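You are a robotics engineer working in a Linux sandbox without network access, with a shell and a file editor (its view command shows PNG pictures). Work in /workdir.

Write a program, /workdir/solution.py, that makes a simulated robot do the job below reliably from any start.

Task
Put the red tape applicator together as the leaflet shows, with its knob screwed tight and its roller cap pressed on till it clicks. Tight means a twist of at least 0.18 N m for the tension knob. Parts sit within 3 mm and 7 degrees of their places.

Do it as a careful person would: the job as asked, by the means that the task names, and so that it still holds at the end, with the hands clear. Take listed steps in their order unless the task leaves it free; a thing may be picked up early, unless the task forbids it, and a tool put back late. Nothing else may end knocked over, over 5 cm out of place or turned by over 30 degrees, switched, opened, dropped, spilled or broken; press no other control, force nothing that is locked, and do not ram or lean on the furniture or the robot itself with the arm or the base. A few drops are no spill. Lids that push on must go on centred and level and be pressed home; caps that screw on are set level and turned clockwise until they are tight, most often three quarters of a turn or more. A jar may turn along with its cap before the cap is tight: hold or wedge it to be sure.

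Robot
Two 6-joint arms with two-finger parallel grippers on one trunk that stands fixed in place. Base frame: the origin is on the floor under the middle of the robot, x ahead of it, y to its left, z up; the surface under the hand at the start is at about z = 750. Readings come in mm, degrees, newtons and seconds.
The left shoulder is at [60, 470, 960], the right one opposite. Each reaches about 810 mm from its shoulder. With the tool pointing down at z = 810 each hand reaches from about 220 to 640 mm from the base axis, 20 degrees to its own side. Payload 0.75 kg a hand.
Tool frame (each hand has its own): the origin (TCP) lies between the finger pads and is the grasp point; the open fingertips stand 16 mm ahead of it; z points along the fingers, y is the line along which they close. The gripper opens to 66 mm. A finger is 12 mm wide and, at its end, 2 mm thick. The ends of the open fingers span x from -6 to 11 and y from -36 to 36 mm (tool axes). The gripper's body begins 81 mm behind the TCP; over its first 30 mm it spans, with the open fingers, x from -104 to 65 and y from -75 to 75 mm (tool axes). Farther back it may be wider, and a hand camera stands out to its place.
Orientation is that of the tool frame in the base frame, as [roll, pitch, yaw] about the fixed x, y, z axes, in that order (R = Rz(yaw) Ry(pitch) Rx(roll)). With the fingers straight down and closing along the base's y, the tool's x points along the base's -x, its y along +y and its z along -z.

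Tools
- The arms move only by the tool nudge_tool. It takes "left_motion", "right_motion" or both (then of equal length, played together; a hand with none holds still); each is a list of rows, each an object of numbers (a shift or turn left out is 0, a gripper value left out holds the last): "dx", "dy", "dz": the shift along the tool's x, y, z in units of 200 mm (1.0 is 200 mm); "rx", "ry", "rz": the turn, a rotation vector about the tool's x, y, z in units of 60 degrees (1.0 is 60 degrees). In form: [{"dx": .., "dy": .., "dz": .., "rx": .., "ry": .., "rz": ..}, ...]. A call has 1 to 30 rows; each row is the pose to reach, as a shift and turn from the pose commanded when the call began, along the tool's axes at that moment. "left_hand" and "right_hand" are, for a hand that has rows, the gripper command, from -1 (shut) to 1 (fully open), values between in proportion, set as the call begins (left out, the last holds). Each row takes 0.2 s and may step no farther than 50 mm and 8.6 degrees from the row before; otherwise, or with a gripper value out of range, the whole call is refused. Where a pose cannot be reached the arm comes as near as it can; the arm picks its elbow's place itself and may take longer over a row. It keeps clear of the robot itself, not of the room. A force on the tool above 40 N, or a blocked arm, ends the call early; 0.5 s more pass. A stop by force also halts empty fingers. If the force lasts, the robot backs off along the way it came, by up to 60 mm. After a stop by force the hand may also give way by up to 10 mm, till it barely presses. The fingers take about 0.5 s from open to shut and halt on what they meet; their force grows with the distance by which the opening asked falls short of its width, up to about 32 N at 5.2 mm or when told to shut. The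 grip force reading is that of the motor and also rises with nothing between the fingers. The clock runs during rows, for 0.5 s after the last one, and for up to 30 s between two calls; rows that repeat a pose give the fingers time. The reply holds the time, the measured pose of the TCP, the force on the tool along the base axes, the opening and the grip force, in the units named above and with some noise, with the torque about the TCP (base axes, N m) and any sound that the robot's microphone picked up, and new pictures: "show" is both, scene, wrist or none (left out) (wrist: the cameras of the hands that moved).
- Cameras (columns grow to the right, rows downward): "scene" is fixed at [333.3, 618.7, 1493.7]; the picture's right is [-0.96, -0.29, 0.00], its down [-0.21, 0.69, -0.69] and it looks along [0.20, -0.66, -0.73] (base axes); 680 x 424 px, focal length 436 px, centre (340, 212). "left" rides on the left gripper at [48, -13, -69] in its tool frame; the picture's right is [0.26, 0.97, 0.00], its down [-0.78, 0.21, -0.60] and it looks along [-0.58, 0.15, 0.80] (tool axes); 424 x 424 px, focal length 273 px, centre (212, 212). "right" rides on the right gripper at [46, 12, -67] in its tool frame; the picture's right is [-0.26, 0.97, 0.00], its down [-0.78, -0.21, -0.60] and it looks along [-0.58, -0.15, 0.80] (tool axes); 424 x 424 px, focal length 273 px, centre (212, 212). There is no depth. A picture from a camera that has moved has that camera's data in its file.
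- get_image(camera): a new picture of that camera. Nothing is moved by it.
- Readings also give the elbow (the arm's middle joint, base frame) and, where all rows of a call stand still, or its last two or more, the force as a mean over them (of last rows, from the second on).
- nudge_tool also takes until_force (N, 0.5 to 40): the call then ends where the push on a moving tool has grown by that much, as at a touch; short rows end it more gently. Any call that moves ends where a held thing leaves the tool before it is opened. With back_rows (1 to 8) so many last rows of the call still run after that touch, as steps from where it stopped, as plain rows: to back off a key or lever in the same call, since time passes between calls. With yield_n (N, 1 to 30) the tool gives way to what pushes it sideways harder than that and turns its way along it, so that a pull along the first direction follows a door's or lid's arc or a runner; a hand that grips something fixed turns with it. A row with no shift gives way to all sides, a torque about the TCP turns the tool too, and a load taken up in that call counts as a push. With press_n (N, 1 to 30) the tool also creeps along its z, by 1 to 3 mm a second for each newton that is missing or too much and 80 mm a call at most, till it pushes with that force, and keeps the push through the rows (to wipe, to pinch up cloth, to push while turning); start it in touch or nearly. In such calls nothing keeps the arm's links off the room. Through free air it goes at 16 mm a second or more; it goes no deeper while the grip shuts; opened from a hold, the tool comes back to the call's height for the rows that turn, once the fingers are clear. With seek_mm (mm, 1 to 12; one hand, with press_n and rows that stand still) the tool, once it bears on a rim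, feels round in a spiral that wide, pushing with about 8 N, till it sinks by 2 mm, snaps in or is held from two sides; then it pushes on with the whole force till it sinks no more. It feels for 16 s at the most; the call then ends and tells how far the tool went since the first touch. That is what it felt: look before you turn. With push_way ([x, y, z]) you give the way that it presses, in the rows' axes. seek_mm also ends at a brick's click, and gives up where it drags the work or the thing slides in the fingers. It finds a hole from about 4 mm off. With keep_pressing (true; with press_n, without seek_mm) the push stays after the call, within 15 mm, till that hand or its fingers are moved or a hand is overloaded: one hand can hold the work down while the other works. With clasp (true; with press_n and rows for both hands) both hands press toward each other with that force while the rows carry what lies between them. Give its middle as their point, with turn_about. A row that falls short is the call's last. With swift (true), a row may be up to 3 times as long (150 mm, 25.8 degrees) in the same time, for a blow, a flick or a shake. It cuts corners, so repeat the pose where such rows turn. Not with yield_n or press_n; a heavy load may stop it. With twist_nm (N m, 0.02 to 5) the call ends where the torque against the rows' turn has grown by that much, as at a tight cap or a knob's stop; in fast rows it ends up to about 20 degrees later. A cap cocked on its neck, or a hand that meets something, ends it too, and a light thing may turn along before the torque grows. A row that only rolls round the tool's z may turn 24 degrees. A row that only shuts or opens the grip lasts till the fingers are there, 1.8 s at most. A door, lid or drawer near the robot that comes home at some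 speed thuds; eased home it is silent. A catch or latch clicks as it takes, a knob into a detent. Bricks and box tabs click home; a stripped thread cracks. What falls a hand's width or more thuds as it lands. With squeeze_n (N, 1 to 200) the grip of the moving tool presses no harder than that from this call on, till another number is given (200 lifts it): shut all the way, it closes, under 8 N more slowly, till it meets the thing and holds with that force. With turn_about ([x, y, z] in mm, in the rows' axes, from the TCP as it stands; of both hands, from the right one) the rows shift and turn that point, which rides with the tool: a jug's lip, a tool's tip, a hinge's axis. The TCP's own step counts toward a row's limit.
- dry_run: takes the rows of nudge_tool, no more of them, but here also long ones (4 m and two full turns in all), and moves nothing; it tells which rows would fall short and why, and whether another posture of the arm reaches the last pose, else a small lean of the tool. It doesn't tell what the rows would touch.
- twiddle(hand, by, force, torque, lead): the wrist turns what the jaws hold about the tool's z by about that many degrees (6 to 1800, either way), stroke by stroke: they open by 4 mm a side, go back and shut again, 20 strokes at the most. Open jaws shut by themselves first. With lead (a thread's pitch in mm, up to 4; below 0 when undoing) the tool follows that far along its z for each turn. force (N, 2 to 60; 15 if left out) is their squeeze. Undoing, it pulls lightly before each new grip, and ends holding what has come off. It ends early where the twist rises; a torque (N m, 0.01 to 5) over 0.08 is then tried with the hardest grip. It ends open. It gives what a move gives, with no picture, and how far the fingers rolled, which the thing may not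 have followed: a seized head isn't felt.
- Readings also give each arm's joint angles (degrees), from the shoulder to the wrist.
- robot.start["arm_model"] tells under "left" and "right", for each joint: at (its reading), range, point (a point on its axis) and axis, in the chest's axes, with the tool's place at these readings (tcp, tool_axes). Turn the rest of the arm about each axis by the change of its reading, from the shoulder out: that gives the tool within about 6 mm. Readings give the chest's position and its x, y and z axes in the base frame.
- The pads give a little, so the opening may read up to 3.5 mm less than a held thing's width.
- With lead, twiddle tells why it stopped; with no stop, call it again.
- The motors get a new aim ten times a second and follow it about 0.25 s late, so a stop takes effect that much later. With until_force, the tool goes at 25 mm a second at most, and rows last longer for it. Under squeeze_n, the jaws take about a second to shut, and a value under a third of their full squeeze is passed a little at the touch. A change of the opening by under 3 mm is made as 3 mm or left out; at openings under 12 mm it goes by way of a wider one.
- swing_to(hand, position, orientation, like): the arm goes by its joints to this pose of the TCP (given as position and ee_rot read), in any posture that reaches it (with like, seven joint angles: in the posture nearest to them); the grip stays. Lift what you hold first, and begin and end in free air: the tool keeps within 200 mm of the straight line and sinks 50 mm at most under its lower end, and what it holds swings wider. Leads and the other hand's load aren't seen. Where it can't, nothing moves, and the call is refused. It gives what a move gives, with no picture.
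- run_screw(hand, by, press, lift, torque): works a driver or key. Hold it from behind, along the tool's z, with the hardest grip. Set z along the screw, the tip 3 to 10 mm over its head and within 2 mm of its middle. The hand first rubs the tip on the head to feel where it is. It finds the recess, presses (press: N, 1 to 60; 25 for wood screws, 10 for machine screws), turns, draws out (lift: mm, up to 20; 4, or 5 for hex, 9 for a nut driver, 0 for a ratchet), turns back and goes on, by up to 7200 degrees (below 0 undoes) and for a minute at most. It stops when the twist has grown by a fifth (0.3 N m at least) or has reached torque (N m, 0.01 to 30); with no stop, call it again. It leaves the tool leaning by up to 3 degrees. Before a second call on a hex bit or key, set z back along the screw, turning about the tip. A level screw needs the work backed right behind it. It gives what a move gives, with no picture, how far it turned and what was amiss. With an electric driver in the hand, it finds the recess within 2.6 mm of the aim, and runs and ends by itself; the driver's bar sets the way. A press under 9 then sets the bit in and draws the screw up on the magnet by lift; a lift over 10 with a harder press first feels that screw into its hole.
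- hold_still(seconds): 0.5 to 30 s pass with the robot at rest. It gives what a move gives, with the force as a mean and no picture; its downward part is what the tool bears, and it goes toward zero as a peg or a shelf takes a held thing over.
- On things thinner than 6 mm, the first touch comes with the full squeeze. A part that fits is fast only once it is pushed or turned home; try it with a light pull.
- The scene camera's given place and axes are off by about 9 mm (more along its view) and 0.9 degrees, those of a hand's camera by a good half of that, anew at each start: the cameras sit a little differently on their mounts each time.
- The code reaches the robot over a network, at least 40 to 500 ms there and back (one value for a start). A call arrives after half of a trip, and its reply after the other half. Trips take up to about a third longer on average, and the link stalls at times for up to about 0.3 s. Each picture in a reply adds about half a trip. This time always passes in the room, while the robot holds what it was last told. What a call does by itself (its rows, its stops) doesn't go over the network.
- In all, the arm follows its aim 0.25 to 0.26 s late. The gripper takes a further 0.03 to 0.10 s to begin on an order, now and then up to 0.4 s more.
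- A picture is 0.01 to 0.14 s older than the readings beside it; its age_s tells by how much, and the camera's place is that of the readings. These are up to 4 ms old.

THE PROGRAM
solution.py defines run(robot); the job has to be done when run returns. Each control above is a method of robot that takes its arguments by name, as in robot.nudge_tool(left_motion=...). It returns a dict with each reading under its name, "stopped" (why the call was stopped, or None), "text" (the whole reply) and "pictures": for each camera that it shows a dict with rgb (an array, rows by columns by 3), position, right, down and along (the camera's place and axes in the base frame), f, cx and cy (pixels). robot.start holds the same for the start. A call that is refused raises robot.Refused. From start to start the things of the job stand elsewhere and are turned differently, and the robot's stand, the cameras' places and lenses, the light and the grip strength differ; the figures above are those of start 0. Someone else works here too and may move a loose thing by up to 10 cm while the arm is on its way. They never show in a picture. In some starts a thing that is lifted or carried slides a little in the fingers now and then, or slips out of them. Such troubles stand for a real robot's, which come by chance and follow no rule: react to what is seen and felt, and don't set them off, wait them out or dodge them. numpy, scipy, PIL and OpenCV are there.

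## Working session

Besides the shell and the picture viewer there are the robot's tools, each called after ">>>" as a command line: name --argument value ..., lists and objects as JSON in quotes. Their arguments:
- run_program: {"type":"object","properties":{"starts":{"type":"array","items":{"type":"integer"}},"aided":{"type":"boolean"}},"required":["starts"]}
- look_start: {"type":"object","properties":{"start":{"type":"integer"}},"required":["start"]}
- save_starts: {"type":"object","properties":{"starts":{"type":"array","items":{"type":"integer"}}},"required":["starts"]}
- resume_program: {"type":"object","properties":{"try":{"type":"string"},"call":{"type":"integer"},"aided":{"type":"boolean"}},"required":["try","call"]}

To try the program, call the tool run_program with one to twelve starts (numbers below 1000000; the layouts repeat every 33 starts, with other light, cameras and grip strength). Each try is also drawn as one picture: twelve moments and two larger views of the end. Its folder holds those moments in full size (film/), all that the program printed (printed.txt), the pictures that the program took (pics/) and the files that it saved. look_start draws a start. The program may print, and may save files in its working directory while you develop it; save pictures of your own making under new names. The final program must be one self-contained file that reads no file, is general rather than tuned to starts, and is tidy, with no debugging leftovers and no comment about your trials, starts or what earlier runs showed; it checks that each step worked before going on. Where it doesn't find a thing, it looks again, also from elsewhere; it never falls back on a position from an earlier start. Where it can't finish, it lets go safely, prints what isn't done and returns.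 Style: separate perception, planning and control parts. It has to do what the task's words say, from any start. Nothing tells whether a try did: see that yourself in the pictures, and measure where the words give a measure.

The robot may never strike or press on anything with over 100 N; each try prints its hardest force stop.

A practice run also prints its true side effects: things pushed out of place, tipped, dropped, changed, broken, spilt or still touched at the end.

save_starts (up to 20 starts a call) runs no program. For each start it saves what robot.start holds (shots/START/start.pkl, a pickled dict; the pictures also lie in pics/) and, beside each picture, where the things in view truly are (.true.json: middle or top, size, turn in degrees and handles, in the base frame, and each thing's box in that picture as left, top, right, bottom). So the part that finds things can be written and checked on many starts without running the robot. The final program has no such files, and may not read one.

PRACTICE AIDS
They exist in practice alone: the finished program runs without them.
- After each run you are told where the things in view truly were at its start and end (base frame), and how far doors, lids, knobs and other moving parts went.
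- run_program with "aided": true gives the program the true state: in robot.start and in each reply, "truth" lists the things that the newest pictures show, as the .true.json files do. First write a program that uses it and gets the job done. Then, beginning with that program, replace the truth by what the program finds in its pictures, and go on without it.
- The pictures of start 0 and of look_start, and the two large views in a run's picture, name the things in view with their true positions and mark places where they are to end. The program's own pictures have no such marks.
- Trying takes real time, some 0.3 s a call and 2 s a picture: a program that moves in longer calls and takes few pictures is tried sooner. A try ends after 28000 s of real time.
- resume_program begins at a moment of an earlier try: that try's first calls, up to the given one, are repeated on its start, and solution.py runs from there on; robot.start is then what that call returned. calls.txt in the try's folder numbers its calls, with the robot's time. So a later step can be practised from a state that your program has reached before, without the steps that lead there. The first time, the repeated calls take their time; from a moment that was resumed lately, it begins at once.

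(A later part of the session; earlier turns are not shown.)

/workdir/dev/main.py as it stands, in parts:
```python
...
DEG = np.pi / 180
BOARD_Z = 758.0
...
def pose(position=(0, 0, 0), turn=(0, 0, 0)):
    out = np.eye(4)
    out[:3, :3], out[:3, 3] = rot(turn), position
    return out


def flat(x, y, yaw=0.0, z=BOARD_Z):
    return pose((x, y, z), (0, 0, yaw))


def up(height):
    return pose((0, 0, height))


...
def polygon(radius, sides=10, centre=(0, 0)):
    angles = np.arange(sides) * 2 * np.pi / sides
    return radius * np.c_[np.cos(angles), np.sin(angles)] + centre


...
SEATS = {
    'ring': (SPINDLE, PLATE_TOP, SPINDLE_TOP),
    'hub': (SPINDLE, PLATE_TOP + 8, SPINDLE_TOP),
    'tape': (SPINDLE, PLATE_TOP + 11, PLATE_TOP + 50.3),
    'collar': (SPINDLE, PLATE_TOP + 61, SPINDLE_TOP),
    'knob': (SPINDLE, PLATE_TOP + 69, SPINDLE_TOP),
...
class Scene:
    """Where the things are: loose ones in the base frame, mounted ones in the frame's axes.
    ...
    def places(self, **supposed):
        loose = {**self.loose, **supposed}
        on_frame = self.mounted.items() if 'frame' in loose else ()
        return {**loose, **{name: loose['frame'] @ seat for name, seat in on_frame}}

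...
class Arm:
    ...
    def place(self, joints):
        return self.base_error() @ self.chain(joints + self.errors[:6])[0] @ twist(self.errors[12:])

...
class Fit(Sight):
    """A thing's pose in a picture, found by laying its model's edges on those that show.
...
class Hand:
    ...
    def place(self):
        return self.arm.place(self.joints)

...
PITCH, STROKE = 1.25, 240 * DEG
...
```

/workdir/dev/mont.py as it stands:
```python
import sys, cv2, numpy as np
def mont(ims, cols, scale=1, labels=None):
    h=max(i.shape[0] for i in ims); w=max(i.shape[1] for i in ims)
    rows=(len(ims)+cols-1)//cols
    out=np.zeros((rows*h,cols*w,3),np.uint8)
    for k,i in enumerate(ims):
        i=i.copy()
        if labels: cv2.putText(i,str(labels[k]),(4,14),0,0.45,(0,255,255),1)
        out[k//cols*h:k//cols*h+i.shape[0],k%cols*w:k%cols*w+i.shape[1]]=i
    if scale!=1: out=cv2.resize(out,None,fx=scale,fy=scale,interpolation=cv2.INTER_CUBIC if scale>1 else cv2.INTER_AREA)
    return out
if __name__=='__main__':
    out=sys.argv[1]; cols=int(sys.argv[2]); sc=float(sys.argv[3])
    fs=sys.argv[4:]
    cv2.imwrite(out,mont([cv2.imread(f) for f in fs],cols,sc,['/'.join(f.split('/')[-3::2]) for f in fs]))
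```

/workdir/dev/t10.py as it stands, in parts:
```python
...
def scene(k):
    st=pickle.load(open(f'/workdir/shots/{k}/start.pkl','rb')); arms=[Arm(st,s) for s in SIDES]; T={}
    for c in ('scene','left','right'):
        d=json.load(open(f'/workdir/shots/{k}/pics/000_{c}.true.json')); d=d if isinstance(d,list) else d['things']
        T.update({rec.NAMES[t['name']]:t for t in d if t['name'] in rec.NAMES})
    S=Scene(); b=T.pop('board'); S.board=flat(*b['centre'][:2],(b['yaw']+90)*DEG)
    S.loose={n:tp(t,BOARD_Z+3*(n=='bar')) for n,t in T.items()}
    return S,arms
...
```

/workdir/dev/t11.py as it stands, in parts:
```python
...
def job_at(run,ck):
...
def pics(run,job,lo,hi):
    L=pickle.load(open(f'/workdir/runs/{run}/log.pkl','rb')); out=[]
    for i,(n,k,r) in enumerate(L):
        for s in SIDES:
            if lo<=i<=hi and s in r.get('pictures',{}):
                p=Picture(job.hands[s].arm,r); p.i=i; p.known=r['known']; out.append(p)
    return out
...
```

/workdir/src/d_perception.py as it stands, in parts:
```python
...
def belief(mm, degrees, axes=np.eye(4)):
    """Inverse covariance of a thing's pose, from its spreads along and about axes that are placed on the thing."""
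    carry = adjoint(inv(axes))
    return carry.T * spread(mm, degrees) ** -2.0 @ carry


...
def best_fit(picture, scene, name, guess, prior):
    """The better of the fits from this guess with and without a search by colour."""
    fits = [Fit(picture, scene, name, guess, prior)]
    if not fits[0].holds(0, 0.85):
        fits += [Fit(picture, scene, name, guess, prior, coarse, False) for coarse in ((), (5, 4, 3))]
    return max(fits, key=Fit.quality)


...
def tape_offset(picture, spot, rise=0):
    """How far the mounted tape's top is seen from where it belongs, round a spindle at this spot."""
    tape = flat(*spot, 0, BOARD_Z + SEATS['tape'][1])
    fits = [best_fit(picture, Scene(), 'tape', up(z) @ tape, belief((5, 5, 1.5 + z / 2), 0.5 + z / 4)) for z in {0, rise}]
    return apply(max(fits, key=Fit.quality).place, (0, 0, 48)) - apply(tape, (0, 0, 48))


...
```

```bash
cd /workdir && cat src/d_perception.py | sed -n 1,300p
```

```text
# ---------------------------------------------------------------- perception

def sample(image, pixels):
    where = (pixels - 0.5).astype(np.float32)
    return cv2.remap(image, where[..., 0], where[..., 1], cv2.INTER_LINEAR, borderMode=cv2.BORDER_REPLICATE)


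def find_edges(image, pixels, normals, reach, polarity=None):
    """Offset along each normal to the best step in the image, and that step's size."""
    offsets = np.arange(-reach - 1.5, reach + 1.51, 0.5)
    lines = pixels[:, None] + offsets[:, None] * normals[:, None]
    profile = sum(sample(image, lines + k * (normals[:, None, ::-1] * (-1, 1))) for k in (-1, 0, 1)) / 3
    steps, offsets = profile[:, 3:] - profile[:, :-3], (offsets[3:] + offsets[:-3]) / 2
    steps = norm(steps) if polarity is None else steps * polarity[:, None]
    before, here, after = steps[:, :-2], steps[:, 1:-1], steps[:, 2:]
    score = np.where((here >= before) & (here > after), here * np.exp(-0.5 * (offsets[1:-1] / reach) ** 2), 0)
    best = np.arange(len(pixels)), score.argmax(1)
    bend = np.minimum(before[best] - 2 * here[best] + after[best], -1e-9)
    fine = np.clip(0.5 * (before[best] - after[best]) / bend, -1, 1) * 0.5
    return offsets[1:-1][best[1]] + fine, np.where(score[best] > 0, here[best], 0)


class Picture:
    """A hand camera's picture; the camera's place follows the arm's calibration."""

    def __init__(self, arm, reply, held=None):
        data = reply['pictures'][arm.side]
        self.arm, self.joints, self.opening = arm, arm.read(reply), reply[arm.side + '_gripper_width']
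        self.raw, self.focal, self.centre = data['rgb'], data['f'], np.array([data['cx'], data['cy']])
        self.size, self.held = np.array(self.raw.shape[1::-1]), held

    def foreseen(self, **state):
        """This camera's geometry with the hand in another state."""
        other = copy(self)
        vars(other).update(state)
        return other

    def smooth(self, blur=0.5):
        return cv2.GaussianBlur(self.raw.astype(np.float32), (0, 0), blur)

    def tool(self):
        return self.arm.place(self.joints)

    def camera(self):
        return self.tool() @ self.arm.mount

    def project(self, points):
        """Pixels of points given in the camera's axes."""
        return points[..., :2] / np.maximum(points[..., 2:], 1) * self.focal + self.centre

    def rays(self, pixels):
        return np.c_[(pixels - self.centre) / self.focal, np.ones(len(pixels))]

    def on_plane(self, pixel, z):
        camera = self.camera()
        ray = camera[:3, :3] @ self.rays(np.array([pixel]))[0]
        return camera[:3, 3] + ray * (z - camera[2, 3]) / min(ray[2], -0.05)

    def silhouette(self, clouds, grow=0):
        """Mask of the convex hulls of these point sets, given in the camera's axes."""
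        mask = np.zeros(self.raw.shape[:2], np.uint8)
        for cloud in clouds:
            hull = cv2.convexHull(((self.project(cloud) - 0.5).clip(-3000, 3000) * 8).round().astype(np.int32))
            cv2.fillConvexPoly(mask, hull, 1, shift=3)
        return cv2.dilate(mask, np.ones((2 * grow + 1,) * 2, np.uint8)) > 0

    def covered(self, but=None):
        """Where the hand itself, or what it holds, is in the way."""
        finger = np.r_[finger_corners(self.opening, 0), finger_corners(self.opening, 50),
                       finger_corners(self.opening, 78)[2:]]
        block = np.array(list(product((0, 28), self.opening / 2 + np.array([5, 45]), (-56, -46))))
        clouds = [part * (1, way, 1) for part in (finger, block) for way in (1, -1)]
        if self.held and self.held[0] != but:
            clouds += [apply(self.held[1], solid.corners) for solid in SHAPES[self.held[0]].bodies]
        return self.silhouette([apply(inv(self.arm.mount), cloud) for cloud in clouds], 4)

    def before_fingers(self, points):
        x, _, z = apply(self.arm.mount, points).T
        return x > finger_front((TIP[2] - z).clip(0, 15))

    def shows(self, pixels, covered):
        inside = ((pixels > 4) & (pixels < self.size - 4)).all(-1)
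        column, row = np.moveaxis(np.where(inside[..., None], pixels, 0).astype(int), -1, 0)
        return inside & ~covered[row, column]

    def edge_rates(self, points, normals):
        """How far edge points move along their normals for a twist in the camera's axes."""
        rate = np.c_[normals, -(normals * points[:, :2]).sum(1) / points[:, 2]] * self.focal / points[:, 2:]
        return np.c_[rate, np.cross(points, rate)]


def fit_mount(picture):
    """Finds how the camera sits on the hand from the outlines of the open fingers."""
    lines = []
    for way in (1, -1):
        near, far = (finger_corners(picture.opening, depth) * (1, way, 1) for depth in (0, 1))
        for start, step, lengths, outward in ((near[1], far[1] - near[1], np.linspace(2, 26, 25), -way),
                                              (near[2], far[2] - near[2], np.linspace(2, 45, 30), way),
                                              (near[0], near[2] - near[0], np.linspace(0.15, 0.85, 12), way)):
            lines += [(start + step * length, start + step * (length + 0.01 * outward)) for length in lengths]

    def outline(mount):
        points = apply(inv(mount), lines)
        pixels = picture.project(points)
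        along = pixels[:, 1] - pixels[:, 0]
        return points[:, 0], pixels[:, 0], along[:, ::-1] * (-1, 1) / norm(along)[:, None]

    nominal = MOUNTS[picture.arm.side]
    points, _, normals = outline(nominal)
    shifts = np.array(list(product(range(-10, 11), range(-10, 11), range(-16, 17, 2))), float)
    pixels, light = picture.project(points - shifts[:, None]), np.log(picture.smooth(1.5).max(2) + 12)
    contrast = (sample(light, pixels + 4 * normals) - sample(light, pixels - 4 * normals)).clip(-0.3, 0.5)
    error = np.r_[shifts[contrast.sum(1).argmax()], 0, 0, 0]
    grey, prior = picture.smooth(0.6).mean(2), np.diag(spread((3, 3, 6), 0.3) ** -2)
    for reach in (6, 4, 4, 3, 3, 2, 2, 2, 2):
        points, pixels, normals = outline(nominal @ twist(error))
        image, least = (np.log(grey + 12), 0.15) if reach > 3 else (grey, 6)
        offset, step = find_edges(image, pixels, normals, reach, np.ones(len(pixels)))
        weight = 3 * (step > least) * (pixels < picture.size - 3).all(1) / (1 + (4 * offset / reach) ** 2)
        rate = -picture.edge_rates(points, normals)
        error += np.linalg.solve(rate.T * weight @ rate + prior, rate.T @ (weight * offset) - prior @ error)
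    return nominal @ twist(error), np.mean((step > least) & (np.abs(offset) < 0.6))


def tones(picture):
    """Logarithms of red over green, blue over green and green."""
    red, green, blue = np.log(picture.smooth(0.8) + 8).transpose(2, 0, 1)
    return np.dstack([red - green, blue - green, green])


def over(value, level, width=0.06):
    return np.clip((value - level) / width + 0.5, 0, 1)


def likeness(picture, name):
    """For each pixel, from 0 to 1, how much its colour is that of the named thing."""
    name = part_of(name)
    if name == 'frame':
        red, green, blue = picture.smooth(0.8).transpose(2, 0, 1)
        return over(np.minimum(red - green, red - 2 * green + blue) / (red + 15), 0.12, 0.2)
    red, blue, light = (tones(picture) - picture.arm.board_tone).transpose(2, 0, 1)
    grey = over(blue - red, 0.14, 0.14) * over(0.48, blue) * over(red, -0.3) * over(0.1, red)
    if name == 'ring':
        return over(-0.3, red, 0.4) * over(0.3, blue, 0.2)
    if name == 'cap':
        return over(blue, 0.42, 0.3) * over(-0.15, red)
    if name == 'hub':
        return grey * over(light, -1.15, 0.3)
    if name in ('knob', 'roller'):
        return np.maximum(grey * over(-0.35, light, 0.2).clip(0.6), over(-1.3, light, 0.3) * over(0.2, red))
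    if name == 'tape':
        return np.maximum(over(red - blue, 0.25, 0.2) * over(blue, -0.65, 0.2) * over(0.35, red), grey)
    if name == 'holder':
        return over(red + 0.35 * blue, 0.035, 0.04) * over(0.3, red) * over(0.3, np.abs(blue)) * over(0, light, 0.2)
    yellow = over(-0.33 if name == 'collar' else -0.42, blue, 0.35)
    return np.maximum(yellow, over(light, 0.5, 0.2)) if name == 'collar' else yellow


def belief(mm, degrees, axes=np.eye(4)):
    """Inverse covariance of a thing's pose, from its spreads along and about axes that are placed on the thing."""
    carry = adjoint(inv(axes))
    return carry.T * spread(mm, degrees) ** -2.0 @ carry


class Sight:
    """How a thing at a given pose shows in a picture, where the hand and other things may hide it."""

    def __init__(self, picture, scene, name, place):
        self.picture, self.scene, self.name, self.shape, self.place = picture, scene, name, SHAPES[name], place
        self.camera, self.covered = picture.camera(), picture.covered(but=name)

    def visible_edges(self):
        """Edge points in the camera's axes, their pixels and normals, and on which side an outline has the thing."""
        seen = inv(self.camera) @ self.place
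        eye, project = inv(seen)[:3, 3], self.picture.project
        edges = self.shape.edges_from(eye)
        ends = project(apply(seen, edges))
        counts = np.clip(norm(ends[:, 1] - ends[:, 0]) / 3, 1, 100).round().astype(int)
        index = np.repeat(np.arange(len(edges)), counts)
        share = (np.arange(len(index)) - (np.cumsum(counts) - counts)[index] + 0.5) / counts[index]
        own = edges[index, 0] + share[:, None] * (edges[index, 1] - edges[index, 0])
        points = apply(seen, own)
        keep = self.picture.shows(project(points), self.covered) & (points[:, 2] > 20)
        if self.picture.held and self.picture.held[0] == self.name:
            keep |= self.picture.shows(project(points), self.covered & False) & self.picture.before_fingers(points)
        for solid in self.shape.bodies:
            keep &= ~solid.hides(eye, own)
        for name, place in self.scene.others(**{self.name: self.place}):
            change = inv(place) @ self.place
            for solid in SHAPES[name].bodies:
                keep &= ~solid.hides(apply(change, eye), apply(change, own), -1.0)
        points, along = points[keep], (ends[:, 1] - ends[:, 0])[index[keep]]
        pixels, normals = project(points), along[:, ::-1] * (-1, 1) / (norm(along)[:, None] + 1e-9)

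        def on_thing(offset):
            far = apply(inv(seen), self.picture.rays(pixels + offset * normals) * 2000)
            return np.any([solid.hides(eye, far, 0) for solid in self.shape.solids], 0)

        ahead, behind = on_thing(0.7), on_thing(-0.7)
        # Inner edges of the frame's thin walls are lost in the blur of an outline close by.
        keep = ~(ahead & behind) | (on_thing(3) & on_thing(-3)) if self.name == 'frame' else slice(None)
        return points[keep], pixels[keep], normals[keep], (ahead * 1.0 - behind)[keep]

    def rates(self, points, normals):
        return self.picture.edge_rates(points, normals) @ adjoint(inv(self.camera) @ self.place)

    def doubt(self, point):
        """How uncertain a fit would leave this point of the thing."""
        points, _, normals, polarity = self.visible_edges()
        rate, carry = self.rates(points, normals), adjoint(pose(-np.asarray(point)))[:3]
        information = rate.T * np.where(polarity != 0, 0.5, 0.2) @ rate
        return np.sqrt(np.trace(carry @ np.linalg.inv(information + belief(3, 1.5)) @ carry.T))


class Fit(Sight):
    """A thing's pose in a picture, found by laying its model's edges on those that show.

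    place: the pose; information: its inverse covariance in the thing's axes, from the picture alone;
    count: its edge points in view; agreement: the share of them that lie on an edge of the picture;
    support: that share of its outline.
    """

    def __init__(self, picture, scene, name, guess, prior, coarse=(8, 6, 4, 3), by_colour=True):
        super().__init__(picture, scene, name, guess)
        self.guess, self.count, self.support, self.agreement, self.information = guess, 0, 0.0, 0.0, np.zeros((6, 6))
        self.colour, self.likeness = picture.smooth(), likeness(picture, name) if by_colour and name != 'bar' else None
        for reach in tuple(coarse) + (2.5, 2, 1.5, 1.5, 1.2):
            points, pixels, normals, polarity = self.visible_edges()
            if len(points) < 8:
                return
            offset, found = self.measure(pixels, normals, polarity, reach)
            rate = self.rates(points, normals)
            weight = found / (1 + ((2 if reach > 2.5 else 4) * offset / reach) ** 2) / (0.4 * reach) ** 2
            self.information = rate.T * weight @ rate
            pull = rate.T @ (weight * offset) + prior @ untwist(inv(self.place) @ guess)
            self.place = self.place @ twist(np.linalg.solve(self.information + prior, pull))
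        close = found & (np.abs(offset) < 0.7)
        self.count, self.agreement = len(close), close.mean()
        self.support = (close[polarity != 0].sum() + self.agreement) / (np.count_nonzero(polarity) + 1)

    def quality(self):
        return self.support + self.agreement

    def holds(self, count, share):
        return self.count >= count and min(self.support, self.agreement) >= share

    def measure(self, pixels, normals, polarity, reach):
        if reach > 2.5 and self.likeness is not None:
            offset, step = find_edges(self.likeness, pixels, normals, reach, polarity)
            return offset, step > 0.1
        offset, step = find_edges(self.colour, pixels, normals, reach)
        return offset, step > 5


def best_fit(picture, scene, name, guess, prior):
    """The better of the fits from this guess with and without a search by colour."""
    fits = [Fit(picture, scene, name, guess, prior)]
    if not fits[0].holds(0, 0.85):
        fits += [Fit(picture, scene, name, guess, prior, coarse, False) for coarse in ((), (5, 4, 3))]
    return max(fits, key=Fit.quality)


def fit_seated(picture, scene, name, seat):
    """The fit of a part in its seat, where the bar leans to either side and the knob may be turned."""
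    turns = {'bar': [(0, 0, 0), (4, 0, 0), (-4, 0, 0)], 'knob': [(0, 0, 0), (0, 0, 10), (0, 0, -10)]}.get(name, [(0, 0, 0)])
    return max((best_fit(picture, scene, name, seat @ pose(turn=np.radians(turn)), belief((2, 2, 1.5), (3, 3, 8)))
                for turn in turns), key=Fit.quality)


def fit_held(picture, pad, known):
    """The fit of the held thing; it has slid between the pads, or the heavy frame has swung, only if that is clear."""
    name, held = picture.held
    axes, firm, big = inv(held) @ pose(pad), 0.3 if name == 'bar' else 1, name == 'frame'
    loose = belief((1.5, 0.3 * firm, 1.5), (1.5, 3, 6) if big else (0.7 * firm, 2, firm), axes)

    def fit(slide, swing):
        guess = picture.tool() @ pose(pad + (0, 0, slide), (0, swing * DEG, 0)) @ pose(-pad) @ held
        return Fit(picture, Scene(), name, guess, loose, (16, 12, 10, 8, 6, 4, 3) if big else (5, 4, 3), big)

    def pixels(found):
        return picture.project(apply(inv(found.camera) @ found.place, found.shape.corners))

    if known:
        best = Fit(picture, Scene(), name, picture.tool() @ held, belief(0.15, (0.4, 0.2, 0.4), axes), (), False)
    else:
        best = best_fit(picture, Scene(), name, picture.tool() @ held, loose)
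    slides, swings = product((0, 4, 8, -4), (0, 7, -7)), product((0, 7, -7), range(-90, 91, 9))
    for good, least, options in [(1.55, 0, slides)] + [(1, 1.3, swings)] * big:
        if best.quality() < good:
            other = max((fit(*option) for option in options), key=lambda found: found.quality() * (found.count > 20))
            gain, apart = other.quality() - best.quality(), norm(pixels(other) - pixels(best)).max()
            clear = (gain > (0.35 if known else 0.1) and apart > 3) or (gain > 0.5 and other.quality() > 1.75)
            if clear and other.quality() > least:
                best = other
    return best


def tape_offset(picture, spot, rise=0):
```

```bash
cd /workdir && cat src/d_perception.py | sed -n 300,530p
```

```text
def tape_offset(picture, spot, rise=0):
    """How far the mounted tape's top is seen from where it belongs, round a spindle at this spot."""
    tape = flat(*spot, 0, BOARD_Z + SEATS['tape'][1])
    fits = [best_fit(picture, Scene(), 'tape', up(z) @ tape, belief((5, 5, 1.5 + z / 2), 0.5 + z / 4)) for z in {0, rise}]
    return apply(max(fits, key=Fit.quality).place, (0, 0, 48)) - apply(tape, (0, 0, 48))


def fit_knob(picture, guess):
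    """The fit of the knob on the spindle, or None; it stands out poorly, so the tape round it is found first."""
    prior = belief((1, 1, 2), (0.5, 0.5, 6))
    for shift in ((0, 0), *polygon(8, 6)):
        near = pose((*shift, 0) + tape_offset(picture, guess[:2, 3] + shift)) @ guess
        fit = max((Fit(picture, Scene(), 'knob', near @ flat(0, 0, yaw * DEG, 0), prior, (5, 4, 3), False)
                   for yaw in (0, 10, -10)), key=Fit.quality)
        if fit.holds(30, 0.55):
            return fit
    return None


GRID = 2.0
WORK_AREA = np.dstack(np.meshgrid(np.arange(130, 780, GRID), np.arange(-640, 640, GRID)))


def from_above(pictures, images, area, z):
    """Weighted sum of these images, laid on a level plane, and the sum of the weights."""
    total, weights = 0, 0
    for picture, image in zip(pictures, images):
        points = apply(inv(picture.camera()), np.dstack([area, np.full(area.shape[:2], z)]))
        pixels = picture.project(points)
        weight = np.float32(picture.shows(pixels, picture.covered()) * (300 / norm(points)) ** 2)
        total, weights = total + (sample(image, pixels).T * weight.T).T, weights + weight
    return total, weights


def board_tone(pictures):
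    """The board's colour to this camera: the median over the middle of the work area."""
    total, weights = from_above(pictures, map(tones, pictures), WORK_AREA[150:-150, 70:-100], BOARD_Z)
    return np.median(total[weights > 0] / weights[weights > 0, None], 0).astype(np.float32)


def find_board(pictures):
    """Pose of the rectangle along whose border the colour steps most clearly from the board's to another."""
    total, weights = from_above(pictures, [tones(p) - p.arm.board_tone for p in pictures], WORK_AREA, BOARD_Z)
    unlike = np.minimum(norm(total / (weights[..., None] + 1e-6) / (0.1, 0.1, 0.5)), 1.5)
    unlike = np.where(weights > 0, unlike, 0.5).astype(np.float32)
    area, found = np.dstack(np.mgrid[-230:231, -120:121][::-1]) * GRID, []
    for yaw in np.arange(-8, 8.1, 0.5) * DEG:
        outside = (np.abs(area @ rot((0, 0, yaw))[:2, :2]) - np.array(BOARD_SIZE) / 2).max(2)
        border = np.float32(np.clip(outside / GRID, -1, 1) * np.exp(-(outside / 8) ** 2))
        score = cv2.filter2D(unlike - 0.5, -1, border, borderType=cv2.BORDER_CONSTANT)
        found.append((score.max(), flat(*WORK_AREA.reshape(-1, 2)[score.argmax()], yaw)))
    return max(found, key=lambda entry: entry[0])[1]


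def spots(pictures, name, allowed, count):
    """The likeliest places of a thing, at any turn: its colour fills its sections, and not the ring around them."""
    shape, likes, score = SHAPES[name], [likeness(picture, name) for picture in pictures], 0
    steps = int((shape.radius + 12) / GRID)
    radius = norm(np.dstack(np.mgrid[-steps:steps + 1, -steps:steps + 1])) * GRID
    rows, columns = (np.flatnonzero(allowed.any(axis)) for axis in (1, 0))
    window = np.s_[max(rows[0] - steps, 0):rows[-1] + steps, max(columns[0] - steps, 0):columns[-1] + steps]
    area, radii = WORK_AREA[window], np.arange(0, shape.radius + 3, 1.0)
    heights = [1.5] if name == 'frame' else shape.height * np.array([0.25 if name in FALLEN else 0.03, 0.5, 0.8])
    for z in heights:
        share = [np.mean(shape.distance(at_height(polygon(r, 60), z)) < 0) for r in radii]
        total, weights = from_above(pictures, likes, area, BOARD_Z + z)
        reach = radii[np.flatnonzero(share)[-1]]
        for sign, kernel in ((1, np.interp(radius, radii, share)), (-0.8, (radius > reach + 2) & (radius < reach + 11))):
            filled, seen = (cv2.filter2D(image, -1, np.float32(kernel / kernel.sum())) for image in (total, weights))
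            score = score + sign * filled / (seen + 0.15) / len(heights)
    score, found = np.where(allowed[window], score, 0), []
    while len(found) < count and score.max() > 0.12:
        found.append(area.reshape(-1, 2)[score.argmax()])
        score[norm(area - found[-1]) < shape.radius + 8] = 0
    return found


def matches(picture, scene, name, guesses, leeway):
    """Slides the thing's silhouette over its colour, from each guess; gives (score, pose) pairs, the best first."""
    shape, back, clear = SHAPES[name], inv(picture.camera()), np.float32(~picture.covered())
    pad, found = 450, []
    like, clear = np.pad(likeness(picture, name) * clear, pad), np.pad(clear, pad)
    layers = [(solid.corners, 1.0) for solid in shape.solids]
    if name == 'frame':
        layers += [(apply(seat, SHAPES[part].corners), 0.0) for part, seat in scene.mounted.items()]
    for guess in guesses:
        seen = back @ guess
        middle = apply(seen, (0, 0, shape.height / 4))
        scale = picture.focal / max(middle[2], 50)
        reach, band = min(int(leeway * scale) + 1, 150), int((45 if name == 'frame' else max(0.2 * shape.radius, 4)) * scale) + 1
        layers.sort(key=lambda layer: (layer[0][:, 2].max() > 5, -norm(apply(seen, layer[0].mean(0)))))
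        clouds = [picture.project(apply(seen, corners)) for corners, _ in layers]
        low, high = np.vstack(clouds).min(0).astype(int) - band - 1, np.vstack(clouds).max(0).astype(int) + band + 2
        (x0, y0), (x1, y1) = low - reach + pad, high + reach + pad
        if min(x0, y0) < 0 or max(x1, y1) > len(like):
            continue
        inside, whole = np.zeros((2, *(high - low)[::-1]), np.float32)
        for cloud, (_, value) in zip(clouds, layers):
            hull = cv2.convexHull(((cloud - 0.5 - low) * 8).astype(np.int32))
            cv2.fillConvexPoly(inside, hull, value, shift=3)
            cv2.fillConvexPoly(whole, hull, 1.0, shift=3)
        stamps = inside, cv2.dilate(whole, np.ones((2 * band + 1,) * 2)) - inside
        filled, shown = ([cv2.matchTemplate(image[y0:y1, x0:x1], stamp, cv2.TM_CCORR) for stamp in stamps]
                         for image in (like, clear))
        sizes = [0.85 * part + 0.15 * stamp.sum() + 1e-6 for part, stamp in zip(shown, stamps)]
        score = filled[0] / (sizes[0] + filled[1]) if name == 'frame' else filled[0] / sizes[0] - filled[1] / sizes[1]
        _, best, _, shift = cv2.minMaxLoc(score)
        spot = picture.on_plane(picture.project(middle) + shift - reach, BOARD_Z + shape.height / 4)
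        found.append((best, flat(*spot[:2], yaw_of(guess))))
    return sorted(found, key=lambda entry: -entry[0])


def turned(name, spot, step):
    """The thing's poses on this spot, in steps of so many degrees."""
    return [flat(*spot, yaw) for yaw in np.arange(0, SHAPES[name].period or DEG, step * DEG)]


def evidence(fit):
    """Ranks the ways in which one thing may rest: the more of the picture's edges a fit explains, the better."""
    return np.log(fit.count) + 2 * fit.merit


def locate(picture, scene, name, spot, rough=False):
    """The best fit of a thing that stands near this spot, or None; rough is for an arm not yet calibrated."""
    shape, fits, guesses = SHAPES[name], [], turned(name, spot, 20)
    prior = belief(25, 7) if rough else belief((6, 6, 1.5), (0.4, 0.4, 8))
    coarse = (24, 18, 14, 12, 10, 8, 6, 5, 4, 3)[0 if rough else 3 if name == 'frame' else 7:]
    tries, apart = (9, 5 * DEG) if name == 'hub' else (4, min(25 * DEG, shape.period / 4))
    for leeway in (100, 40) if name == 'frame' else [max(0.7 * shape.radius, 8)]:
        guesses = [place for _, place in matches(picture, scene, name, guesses, leeway)[:8]]
    guesses = turned(name, guesses[0][:2, 3], 10) if guesses else []
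    for score, place in matches(picture, scene, name, guesses, max(0.3 * shape.radius, 5)):
        fresh = all(abs(wrap(yaw_of(place) - yaw_of(fit.guess), shape.period)) > apart for fit in fits)
        settled = name not in FALLEN and any(fit.agreement >= 0.9 for fit in fits)
        if score > 0.25 and fresh and len(fits) < tries and not settled:
            fits.append(Fit(picture, scene, name, place, prior, coarse))
            fits[-1].merit = score + fits[-1].support + 2 * fits[-1].agreement
    fits = [fit for fit in fits if (fit.holds(100, 0.68) if name == 'frame' else fit.count > 14 and fit.support > 0.55)]
    log('      ', name, [(round(yaw_of(f.place) / DEG), f.count, f.merit, f.agreement) for f in fits]) if name in FALLEN and 0 else 0  #D
    return max(fits, key=evidence if name in FALLEN else lambda fit: fit.merit, default=None)


def find_frame(picture, scene, guess=None):
    """The frame's fit, at the guess or wherever else in this picture it is, or None."""
    if guess is not None:
        fit = Fit(picture, scene, 'frame', guess, belief(6, 2), (12, 8, 6, 4, 3))
        if fit.holds(80, 0.72):
            return fit
    allowed = np.ones(WORK_AREA.shape[:2], bool) if scene.board is None else scene.within_board(WORK_AREA) > -40
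    for spot in spots([picture], 'frame', allowed, 3):
        fit = locate(picture, scene, 'frame', spot, rough=scene.board is None)
        if fit:
            return fit
    return None


def find_thing(pictures, scene, name):
    """The best fit of a thing in any of these pictures, or None."""
    allowed, fits = scene.within_board(WORK_AREA) > -25, []
    for other, place in scene.others(name, 'bar'):
        allowed &= norm(WORK_AREA - place[:2, 3]) > (30 if other in ('frame', 'grip') else SHAPES[other].radius)
    for spot in spots(pictures, name, allowed, 3):
        middle = np.array([*spot, BOARD_Z + SHAPES[name].height / 2])
        views = [p for p in pictures if p.shows(p.project(apply(inv(p.camera()), middle)), p.covered())]
        views.sort(key=lambda picture: norm(picture.camera()[:3, 3] - middle))
        fits += [locate(picture, scene, name, spot) for picture in views[:3]]
    return max(filter(None, fits), key=lambda fit: fit.merit, default=None)


def find_anyhow(picture, scene, name):
    """The fit of a thing in whichever rest explains most of this picture's edges, or None."""
    fits = [find_thing([picture], scene, rest) for rest in rests_of(name)]
    log('   anyhow', [fit and (fit.name[-4:], fit.merit, fit.count, fit.support, fit.agreement) for fit in fits])  #D
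    return max(filter(None, fits), key=evidence, default=None)


class Calibration:
    """Finds both arms' errors from sightings of the frame, which lies flat on the board."""
    NOISE = np.diag(spread(0.25, 0.08) ** 2)

    def __init__(self, arms):
        self.arms, self.sightings, self.stands = list(arms), [], []

    def add(self, fit, moved=False):
        """Takes a sighting in, as of the frame where it last stood or, if that fits far better, in a new place."""
        if not fit.holds(0, 0.7):
            return
        seen = inv(fit.camera) @ fit.place
        carry = adjoint(seen)
        scatter = carry @ np.linalg.inv(fit.information + 1e-6 * np.eye(6)) @ carry.T + self.NOISE
        sighting = (fit.picture.arm, fit.picture.joints, seen, np.linalg.cholesky(np.linalg.inv(scatter)).T)
        errors, stands, sightings, trials = [arm.errors for arm in self.arms], self.stands, self.sightings, []
        for anew in (False, True)[moved or not stands:]:
            self.restore(errors, stands + [level(fit.place, BOARD_Z)] * anew, sightings)
            self.sightings = sightings + [(*sighting, len(self.stands) - 1)]
            trials.append((self.solve() + 25 * anew, [arm.errors for arm in self.arms], self.stands, self.sightings))
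        self.restore(*min(trials, key=lambda trial: trial[0])[1:])
        self.solve()

    def restore(self, errors, stands, sightings):
        self.stands, self.sightings = stands, sightings
        for arm, error in zip(self.arms, errors):
            arm.errors = error

    def solve(self):
        size = 36 + 3 * len(self.stands)
        prior = np.r_[Arm.ERROR_SPREAD, Arm.ERROR_SPREAD, np.full(size - 36, 1e3)] ** -2
        for leniency in (1e4, 1e3, 200, 50, 25, 25, 25):
            state = np.r_[self.arms[0].errors, self.arms[1].errors, np.zeros(size - 36)]
            normal, pull, cost = np.diag(prior), -prior * state, prior @ state ** 2
            for arm, joints, seen, whiten, stand in self.sightings:
                back, first = inv(arm.place(joints) @ arm.mount), 18 * self.arms.index(arm)
                miss = whiten @ untwist(seen @ inv(back @ self.stands[stand]))
                twists = np.c_[-arm.error_twists(joints), adjoint(self.stands[stand])[:, (0, 1, 5)]]
                rate, index = whiten @ adjoint(back) @ twists, np.r_[first:first + 18, 36 + 3 * stand + np.arange(3)]
                weight = 1 / (1 + miss @ miss / leniency)
                normal[np.ix_(index, index)] += weight * rate.T @ rate
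                pull[index] += weight * rate.T @ miss
                cost -= leniency * np.log(weight)
            step = np.linalg.solve(normal, pull)
            for arm, change in zip(self.arms, (step[:18], step[18:36])):
                arm.errors = arm.errors + change
            self.stands = [place @ flat(*change, z=0) for place, change in zip(self.stands, step[36:].reshape(-1, 3))]
        self.covariance = np.linalg.inv(normal)
        return cost
```

```bash
cd /workdir && grep -v settle runs/049_start78/out.txt | awk '$1>=300 && $1<=340' | cut -c1-190; echo; grep -v settle runs/049_start83/out.txt | awk '$1>=345 && $1<=375' | cut -c1-190
```

```text
300    knob [2.2 -0.4 0.9] -0.16 0.77 0.73 T[401 30 836 y-168 t0] T[398 2 758 y-119 t0]
304    turn 1.05 -133.41 0.14 [401.4 29.1 835.9] 30.30 (4.30 -4.90 -3.10)
308    knob [2.1 -0.5 0.5] 0.20 0.91 0.81 T[402 30 835 y-47 t0] T[400 2 758 y-120 t0]
312    turn 1.72 -132.80 0.13 [403.8 28.4 834.1] 29.60 (13.80 -15.80 -0.40)
316    knob [2.2 -0.1 0.4] -0.31 0.91 0.82 T[405 29 834 y73 t0] T[401 1 758 y-121 t0]
320    turn 2.38 -132.48 0.14 [405.7 28.1 833.3] 30.70 (12.60 -17.40 -0.20)
324 SETBACK the knob is not where it was
324 ck run
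328 MOUNT knob
332   seen frame ([403.4 -0.8 757.7] -120.00 272 0.88 0.89) T[405 0 758 y-120 t0]
332    brace 13.05 11.66 [54.8 34.8 101.2 -27.4 22.9 -163.8]
332    brace 12.35 16.10 [46.5 34.7 101.4 24.5 22.4 148.9]
332    brace 11.05 17.57 [46.6 34.7 101.4 24.4 22.3 164.2]
332    brace 10.44 35.25 [42.0 35.2 105.9 63.8 22.4 98.6]
339   braced [64.7 24.8 6.7] [4.0 3.5 8.6] (-7.10 -7.60 13.60)

345    knob [0.2 0.1 1.0] 3.84 0.73 0.69 T[309 -14 831 y132 t0] T[322 -39 758 y-88 t0]
349    turn 4.98 -120.60 0.09 [314.8 -14.0 831.9] 29.60 (3.60 -7.80 -0.10)
353    knob [0.1 -0.2 0.7] -0.65 0.64 0.61 T[309 -14 830 y-109 t0] T[322 -39 758 y-88 t0]
359    stopped: stopped in row 18 (left hand): the torque grew by the amount asked; the commanded pose is now the measured one
359    turn 5.64 -20.43 -0.34 [314.6 -13.0 830.0] 30.70 (3.60 -5.50 1.10)
363 SETBACK the knob is not where it was
363 ck run
367 MOUNT knob
371   seen frame ([329.5 -39.6 757.6] -86.68 333 0.94 0.94) T[324 -39 758 y-86 t0]
371    brace 9.56 16.11 [43.9 30.5 109.7 37.5 26.0 47.4]
371    brace 6.75 25.62 [42.3 30.3 112.8 54.0 24.1 30.0]
371    brace 4.85 33.16 [40.6 30.6 115.5 71.7 24.5 11.4]
```

```bash
cd /workdir/dev && cat t59.py; cat t11.py; ls ../runs/049_start78 | head -50 | tr '\n' ' '
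```

```text
from t11 import *
# RUN CK then calls: whole wrist pictures, brightened
main.log=lambda *a:None
run=sys.argv[1]; job=job_at(run,int(sys.argv[2])); want=list(map(int,sys.argv[3:]))
ims=[np.clip(p.raw[100:424,50:374,::-1]*1.4,0,255).astype(np.uint8) for p in pics(run,job,0,9999) if p.i in want]
cv2.imwrite('/workdir/v/a.jpg',mont([cv2.resize(i,None,fx=1.3,fy=1.3,interpolation=cv2.INTER_CUBIC) for i in ims],3))
from load import *
import main
def job_at(run,ck):
    class U(pickle.Unpickler):
        def persistent_load(s,i): return None
        def find_class(s,m,n):
            if n=='Refused': return Exception
            return super().find_class(m,n)
    job=U(open(f'/workdir/runs/{run}/ck_{ck}.pkl','rb')).load()[0]
    for k,v in vars(Scene()).items(): vars(job.scene).setdefault(k,v)
    return job
def pics(run,job,lo,hi):
    L=pickle.load(open(f'/workdir/runs/{run}/log.pkl','rb')); out=[]
    for i,(n,k,r) in enumerate(L):
        for s in SIDES:
            if lo<=i<=hi and s in r.get('pictures',{}):
                p=Picture(job.hands[s].arm,r); p.i=i; p.known=r['known']; out.append(p)
    return out
if __name__=='__main__':
    job=job_at('018_start3',336); sc=job.scene; sc.loose['frame']=flat(381.6,-4.6,-90*DEG)
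    for p in pics('018_start3',job,325,400):
        t=time.time(); f=find_frame(p,sc); g=locate(p,sc,'frame',(381.6,-4.6))
        print(p.i,[x and (x.place[:3,3].round(1),round(yaw_of(x.place)/DEG),x.count,round(x.support,2),round(x.agreement,2)) for x in (f,g)],round(time.time()-t,1))
    t=time.time(); v=clearest_views(p.foreseen(opening=66,held=None),sc,flat(400,0,0,830)@pointing((0,0,0),0.7,0.3),[('frame',(*PIN,PIN_TOP))]); print(len(v),v[0],time.time()-t)
calls.txt ck_145.pkl ck_164.pkl ck_176.pkl ck_198.pkl ck_208.pkl ck_228.pkl ck_239.pkl ck_254.pkl ck_275.pkl ck_324.pkl ck_413.pkl ck_428.pkl ck_44.pkl ck_446.pkl ck_457.pkl ck_477.pkl ck_489.pkl ck_506.pkl ck_516.pkl film film.png fit_046_knob.jpg fit_066_frame.jpg fit_092_frame.jpg fit_094_frame.jpg fit_118_frame.jpg fit_137_ring.jpg fit_148_frame.jpg fit_164_frame.jpg fit_164_ring.jpg fit_166_hub.jpg fit_179_frame.jpg fit_198_frame.jpg fit_198_hub.jpg fit_200_tape.jpg fit_210_frame.jpg fit_215_tape.jpg fit_219_tape.jpg fit_228_frame.jpg fit_228_tape.jpg fit_230_collar.jpg fit_241_frame.jpg fit_254_collar.jpg fit_254_frame.jpg fit_256_knob.jpg fit_268_frame.jpg fit_278_frame.jpg fit_332_frame.jpg fit_413_frame.jpg 
```

```bash
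cd /workdir/dev && export OMP_NUM_THREADS=1 && python3 t59.py 049_start78 324 316 324 && cp ../v/a.jpg ../v/b.jpg && python3 t59.py 049_start83 363 353 363 && python3 -c "
import cv2,numpy as np
cv2.imwrite('../v/a.jpg',np.vstack([cv2.imread('../v/b.jpg'),cv2.imread('../v/a.jpg')]))"
```

```text
(no output)
```

View /workdir/v/a.jpg

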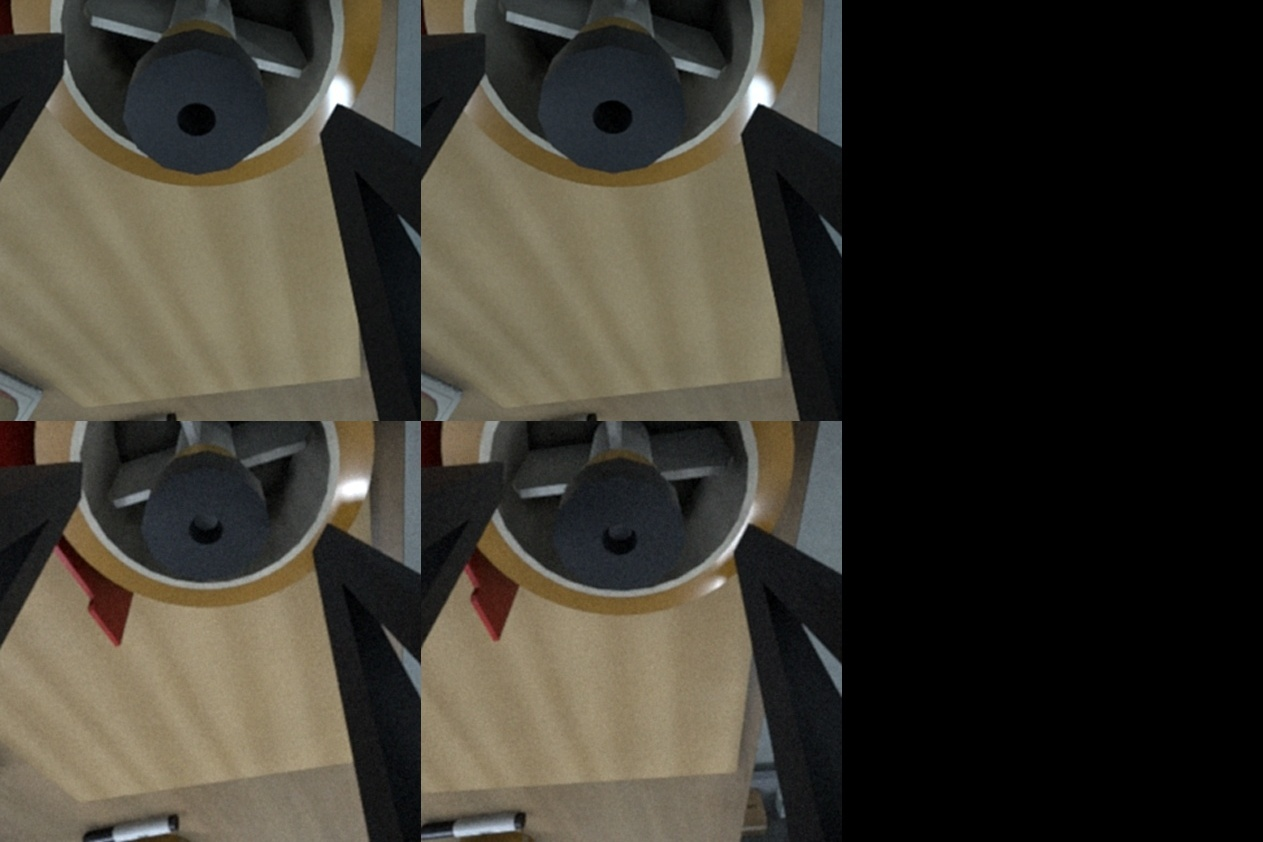

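```bash
cd /workdir/dev && cat load.py | head -60; cat > t70.py <<'EOF'
from t11 import *
main.log=lambda *a:None
np.set_printoptions(precision=1,suppress=True)
for run,ck,calls in (('049_start78',324,(316,324)),('049_start83',363,(353,363))):
    job=job_at(run,ck)
    for p in pics(run,job,0,9999):
        if p.i in calls:
            knob=up(max(0,6-job.knob_turns)*PITCH)@job.scene.places()['knob']
            print(run,p.i,knob[:3,3],p.known['knob']['centre'])
            for shift in ((0, 0), *polygon(8, 6)):
                tape = flat(*(knob[:2,3]+shift), 0, BOARD_Z + SEATS['tape'][1])
                f=best_fit(p, Scene(), 'tape', tape, belief((5, 5, 1.5), 0.5))
                off=tape_offset(p,knob[:2,3]+shift)
                near = pose((*shift, 0) + off) @ knob
                fs=[Fit(p, Scene(), 'knob', near @ flat(0, 0, yaw * DEG, 0), belief((1, 1, 2), (0.5, 0.5, 6)), (5, 4, 3), False) for yaw in (0,10,-10)]
                g=max(fs,key=Fit.quality)
                print('  ',(*shift,0)+off,f.count,round(f.support,2),round(f.agreement,2),'|',g.place[:3,3]-knob[:3,3],g.count,round(g.support,2),round(g.agreement,2))
EOF
OMP_NUM_THREADS=1 python3 t70.py
```

```text
import os,sys,pickle,time; sys.path.insert(0,'/workdir/dev')
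from main import *
from mont import mont
np.set_printoptions(precision=2,suppress=True,linewidth=170)
def load(run):
    L=pickle.load(open(f'/workdir/runs/{run}/log.pkl','rb')); f=f'/workdir/runs/{run}/cal.pkl'
    arms={s:Arm(L[0][2],s) for s in SIDES}
    P=[]
    for i,(n,k,r) in enumerate(L):
        for s in SIDES:
            if s in r.get('pictures',{}):
                p=Picture(arms[s],r); p.tag=r.get('tag',''); p.known=r['known']; p.i=i; P.append(p)
    if not os.path.exists(f):
        c=Calibration(arms.values())
        for a in arms.values(): a.mount=fit_mount(Picture(a,L[0][2]))[0]
        for p in P:
            if p.tag in('survey','cal'):
                ft=find_frame(p)
                if ft: c.add(ft)
        pickle.dump({s:(a.errors,a.mount) for s,a in arms.items()},open(f,'wb'))
    cal=pickle.load(open(f,'rb'))
    for s,a in arms.items(): a.errors,a.mount=cal[s]
    for s,a in arms.items(): a.board_tone=board_tone([p for p in P if p.tag=='survey' and p.arm is a])
    # gauge: truth -> calibrated world, from the frame
    p=[p for p in P if p.tag=='cal'][-1]; ft=find_frame(p); G=np.eye(4)
    if ft: G=flat(*ft.place[:2,3],yaw_of(ft.place))@inv(tp(p.known['frame']))
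    G[:3,:3]=np.eye(3) if ft is None else rot((0,0,0)); 
    if ft: G[:2,3]=ft.place[:2,3]-p.known['frame']['centre'][:2]
    for p in P: p.at={n:G@tp(t,BOARD_Z+(3 if n=='bar' else 0)) for n,t in p.known.items()}
    return P
def tp(t,z=BOARD_Z): return flat(*t['centre'][:2],t['yaw']*DEG,z)
def crop(p,pt,half=60,s=3,gain=1.3):
    u=p.project(apply(inv(p.camera()),pt)); x,y=np.clip(u.astype(int)-half,0,424-2*half)
    im=cv2.resize(np.clip(p.raw[y:y+2*half,x:x+2*half,::-1]*gain,0,255).astype(np.uint8),None,fx=s,fy=s,interpolation=cv2.INTER_CUBIC)
    return im,np.array([x,y])

def show(f,half=110,s=2,gain=1.4):
    im,o=crop(f.picture,apply(f.place,(0,0,f.shape.height/3)),half,s,gain); pts,U,nm,pol=f.visible_edges()
    if len(U):
        off,ok=f.measure(U,nm,pol,1.2)
        for u,g,q in zip((U-o)*s,ok&(abs(off)<.7),pol): cv2.circle(im,(int(u[0]),int(u[1])),1,((0,255,0) if q else (255,200,0)) if g else (255,0,255),-1)
    return im
049_start78 316 [403.   27.6 833.5] [405.0, 29.0, 842.0]
   [-0.  -1.5  0.2] 612 0.96 0.88 | [-0.1 -0.4  1.7] 213 0.45 0.42
   [ 9.3  1.5 -1.4] 577 0.14 0.11 | [8.3 0.5 1. ] 218 0.15 0.11
   [4.1 7.6 0.4] 622 0.17 0.16 | [4.3 6.6 0.1] 207 0.09 0.07
   [-4.3  7.4  0. ] 596 0.2 0.17 | [-4.4  8.3 -1.8] 205 0.13 0.11
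   [-9.1  1.3 -2. ] 605 0.1 0.07 | [-9.3  1.7 -3.5] 201 0.23 0.18
   [-4.1 -7.1  0.6] 558 0.15 0.09 | [-4.3 -6.8  1.1] 224 0.07 0.11
   [  4.7 -10.3   0.3] 536 0.23 0.18 | [  4.8 -11.    2. ] 230 0.2 0.17
049_start78 324 [403.   27.6 833.5] [407.0, 29.0, 842.0]
   [ 2.1 -1.8  0.2] 601 0.97 0.88 | [ 2.  -0.6  0.8] 227 0.54 0.47
   [ 2.1 -1.8  0.2] 601 0.97 0.88 | [ 1.9 -0.6  0.9] 227 0.55 0.47
   [ 4.1  8.2 -0.6] 601 0.06 0.1 | [ 3.8  7.3 -0.5] 210 0.09 0.05
   [-3.4  6.5  0. ] 602 0.16 0.11 | [-3.1  6.8 -0.9] 213 0.14 0.1
   [-6.6  1.5 -3. ] 614 0.13 0.09 | [-6.6  1.3 -3.1] 212 0.23 0.17
   [-3.8 -8.1 -1.3] 547 0.18 0.09 | [-3.9 -7.8 -2.5] 225 0.15 0.11
   [ 2.1 -1.8  0.2] 601 0.97 0.88 | [ 2.  -0.6  0.8] 227 0.55 0.48
049_start83 353 [314.1 -15.1 829.9] [309.0, -14.0, 838.0]
   [0.7 0.6 0.5] 560 0.99 0.94 | [0.  0.  1.1] 185 0.64 0.61
   [ 6.   1.2 -3.3] 555 0.11 0.16 | [ 6.   1.3 -2.4] 185 0.16 0.15
   [ 2.4  6.6 -2.5] 603 0.08 0.17 | [ 1.1  5.1 -0.9] 186 0.31 0.21
   [-5.3  7.9 -2.5] 599 0.13 0.12 | [-5.3  7.6 -3.3] 183 0.2 0.17
   [-8.  -1.  -1.3] 573 0.2 0.15 | [-7.7 -0.8  0.2] 197 0.14 0.16
   [-3.8 -7.3 -0.4] 571 0.23 0.14 | [-4.3 -7.  -0.4] 199 0.16 0.16
   [ 4.9 -8.5  0.5] 558 0.18 0.14 | [ 4.3 -7.9  0.2] 200 0.2 0.2
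049_start83 363 [314.1 -15.1 829.9] [310.0, -14.0, 838.0]
   [1.4 1.  0.5] 567 0.95 0.94 | [0.7 0.3 1. ] 202 0.59 0.55
   [ 5.9  1.8 -3.3] 560 0.15 0.14 | [ 5.3  1.4 -1.6] 195 0.2 0.19
   [ 3.9  5.9 -4.5] 610 0.24 0.26 | [ 4.2  5.2 -4.8] 186 0.2 0.17
   [-5.3  7.4 -3. ] 619 0.15 0.13 | [-5.   7.7 -5. ] 188 0.16 0.12
   [-8.5 -0.1  0.3] 585 0.16 0.18 | [-8.5  0.1 -0.8] 201 0.12 0.13
   [-4.2 -7.1  0.1] 574 0.28 0.16 | [-4.  -6.2 -0.9] 203 0.19 0.19
   [ 5.  -8.8  1.2] 565 0.2 0.13 | [ 4.4 -8.6  1.7] 205 0.21 0.19
```

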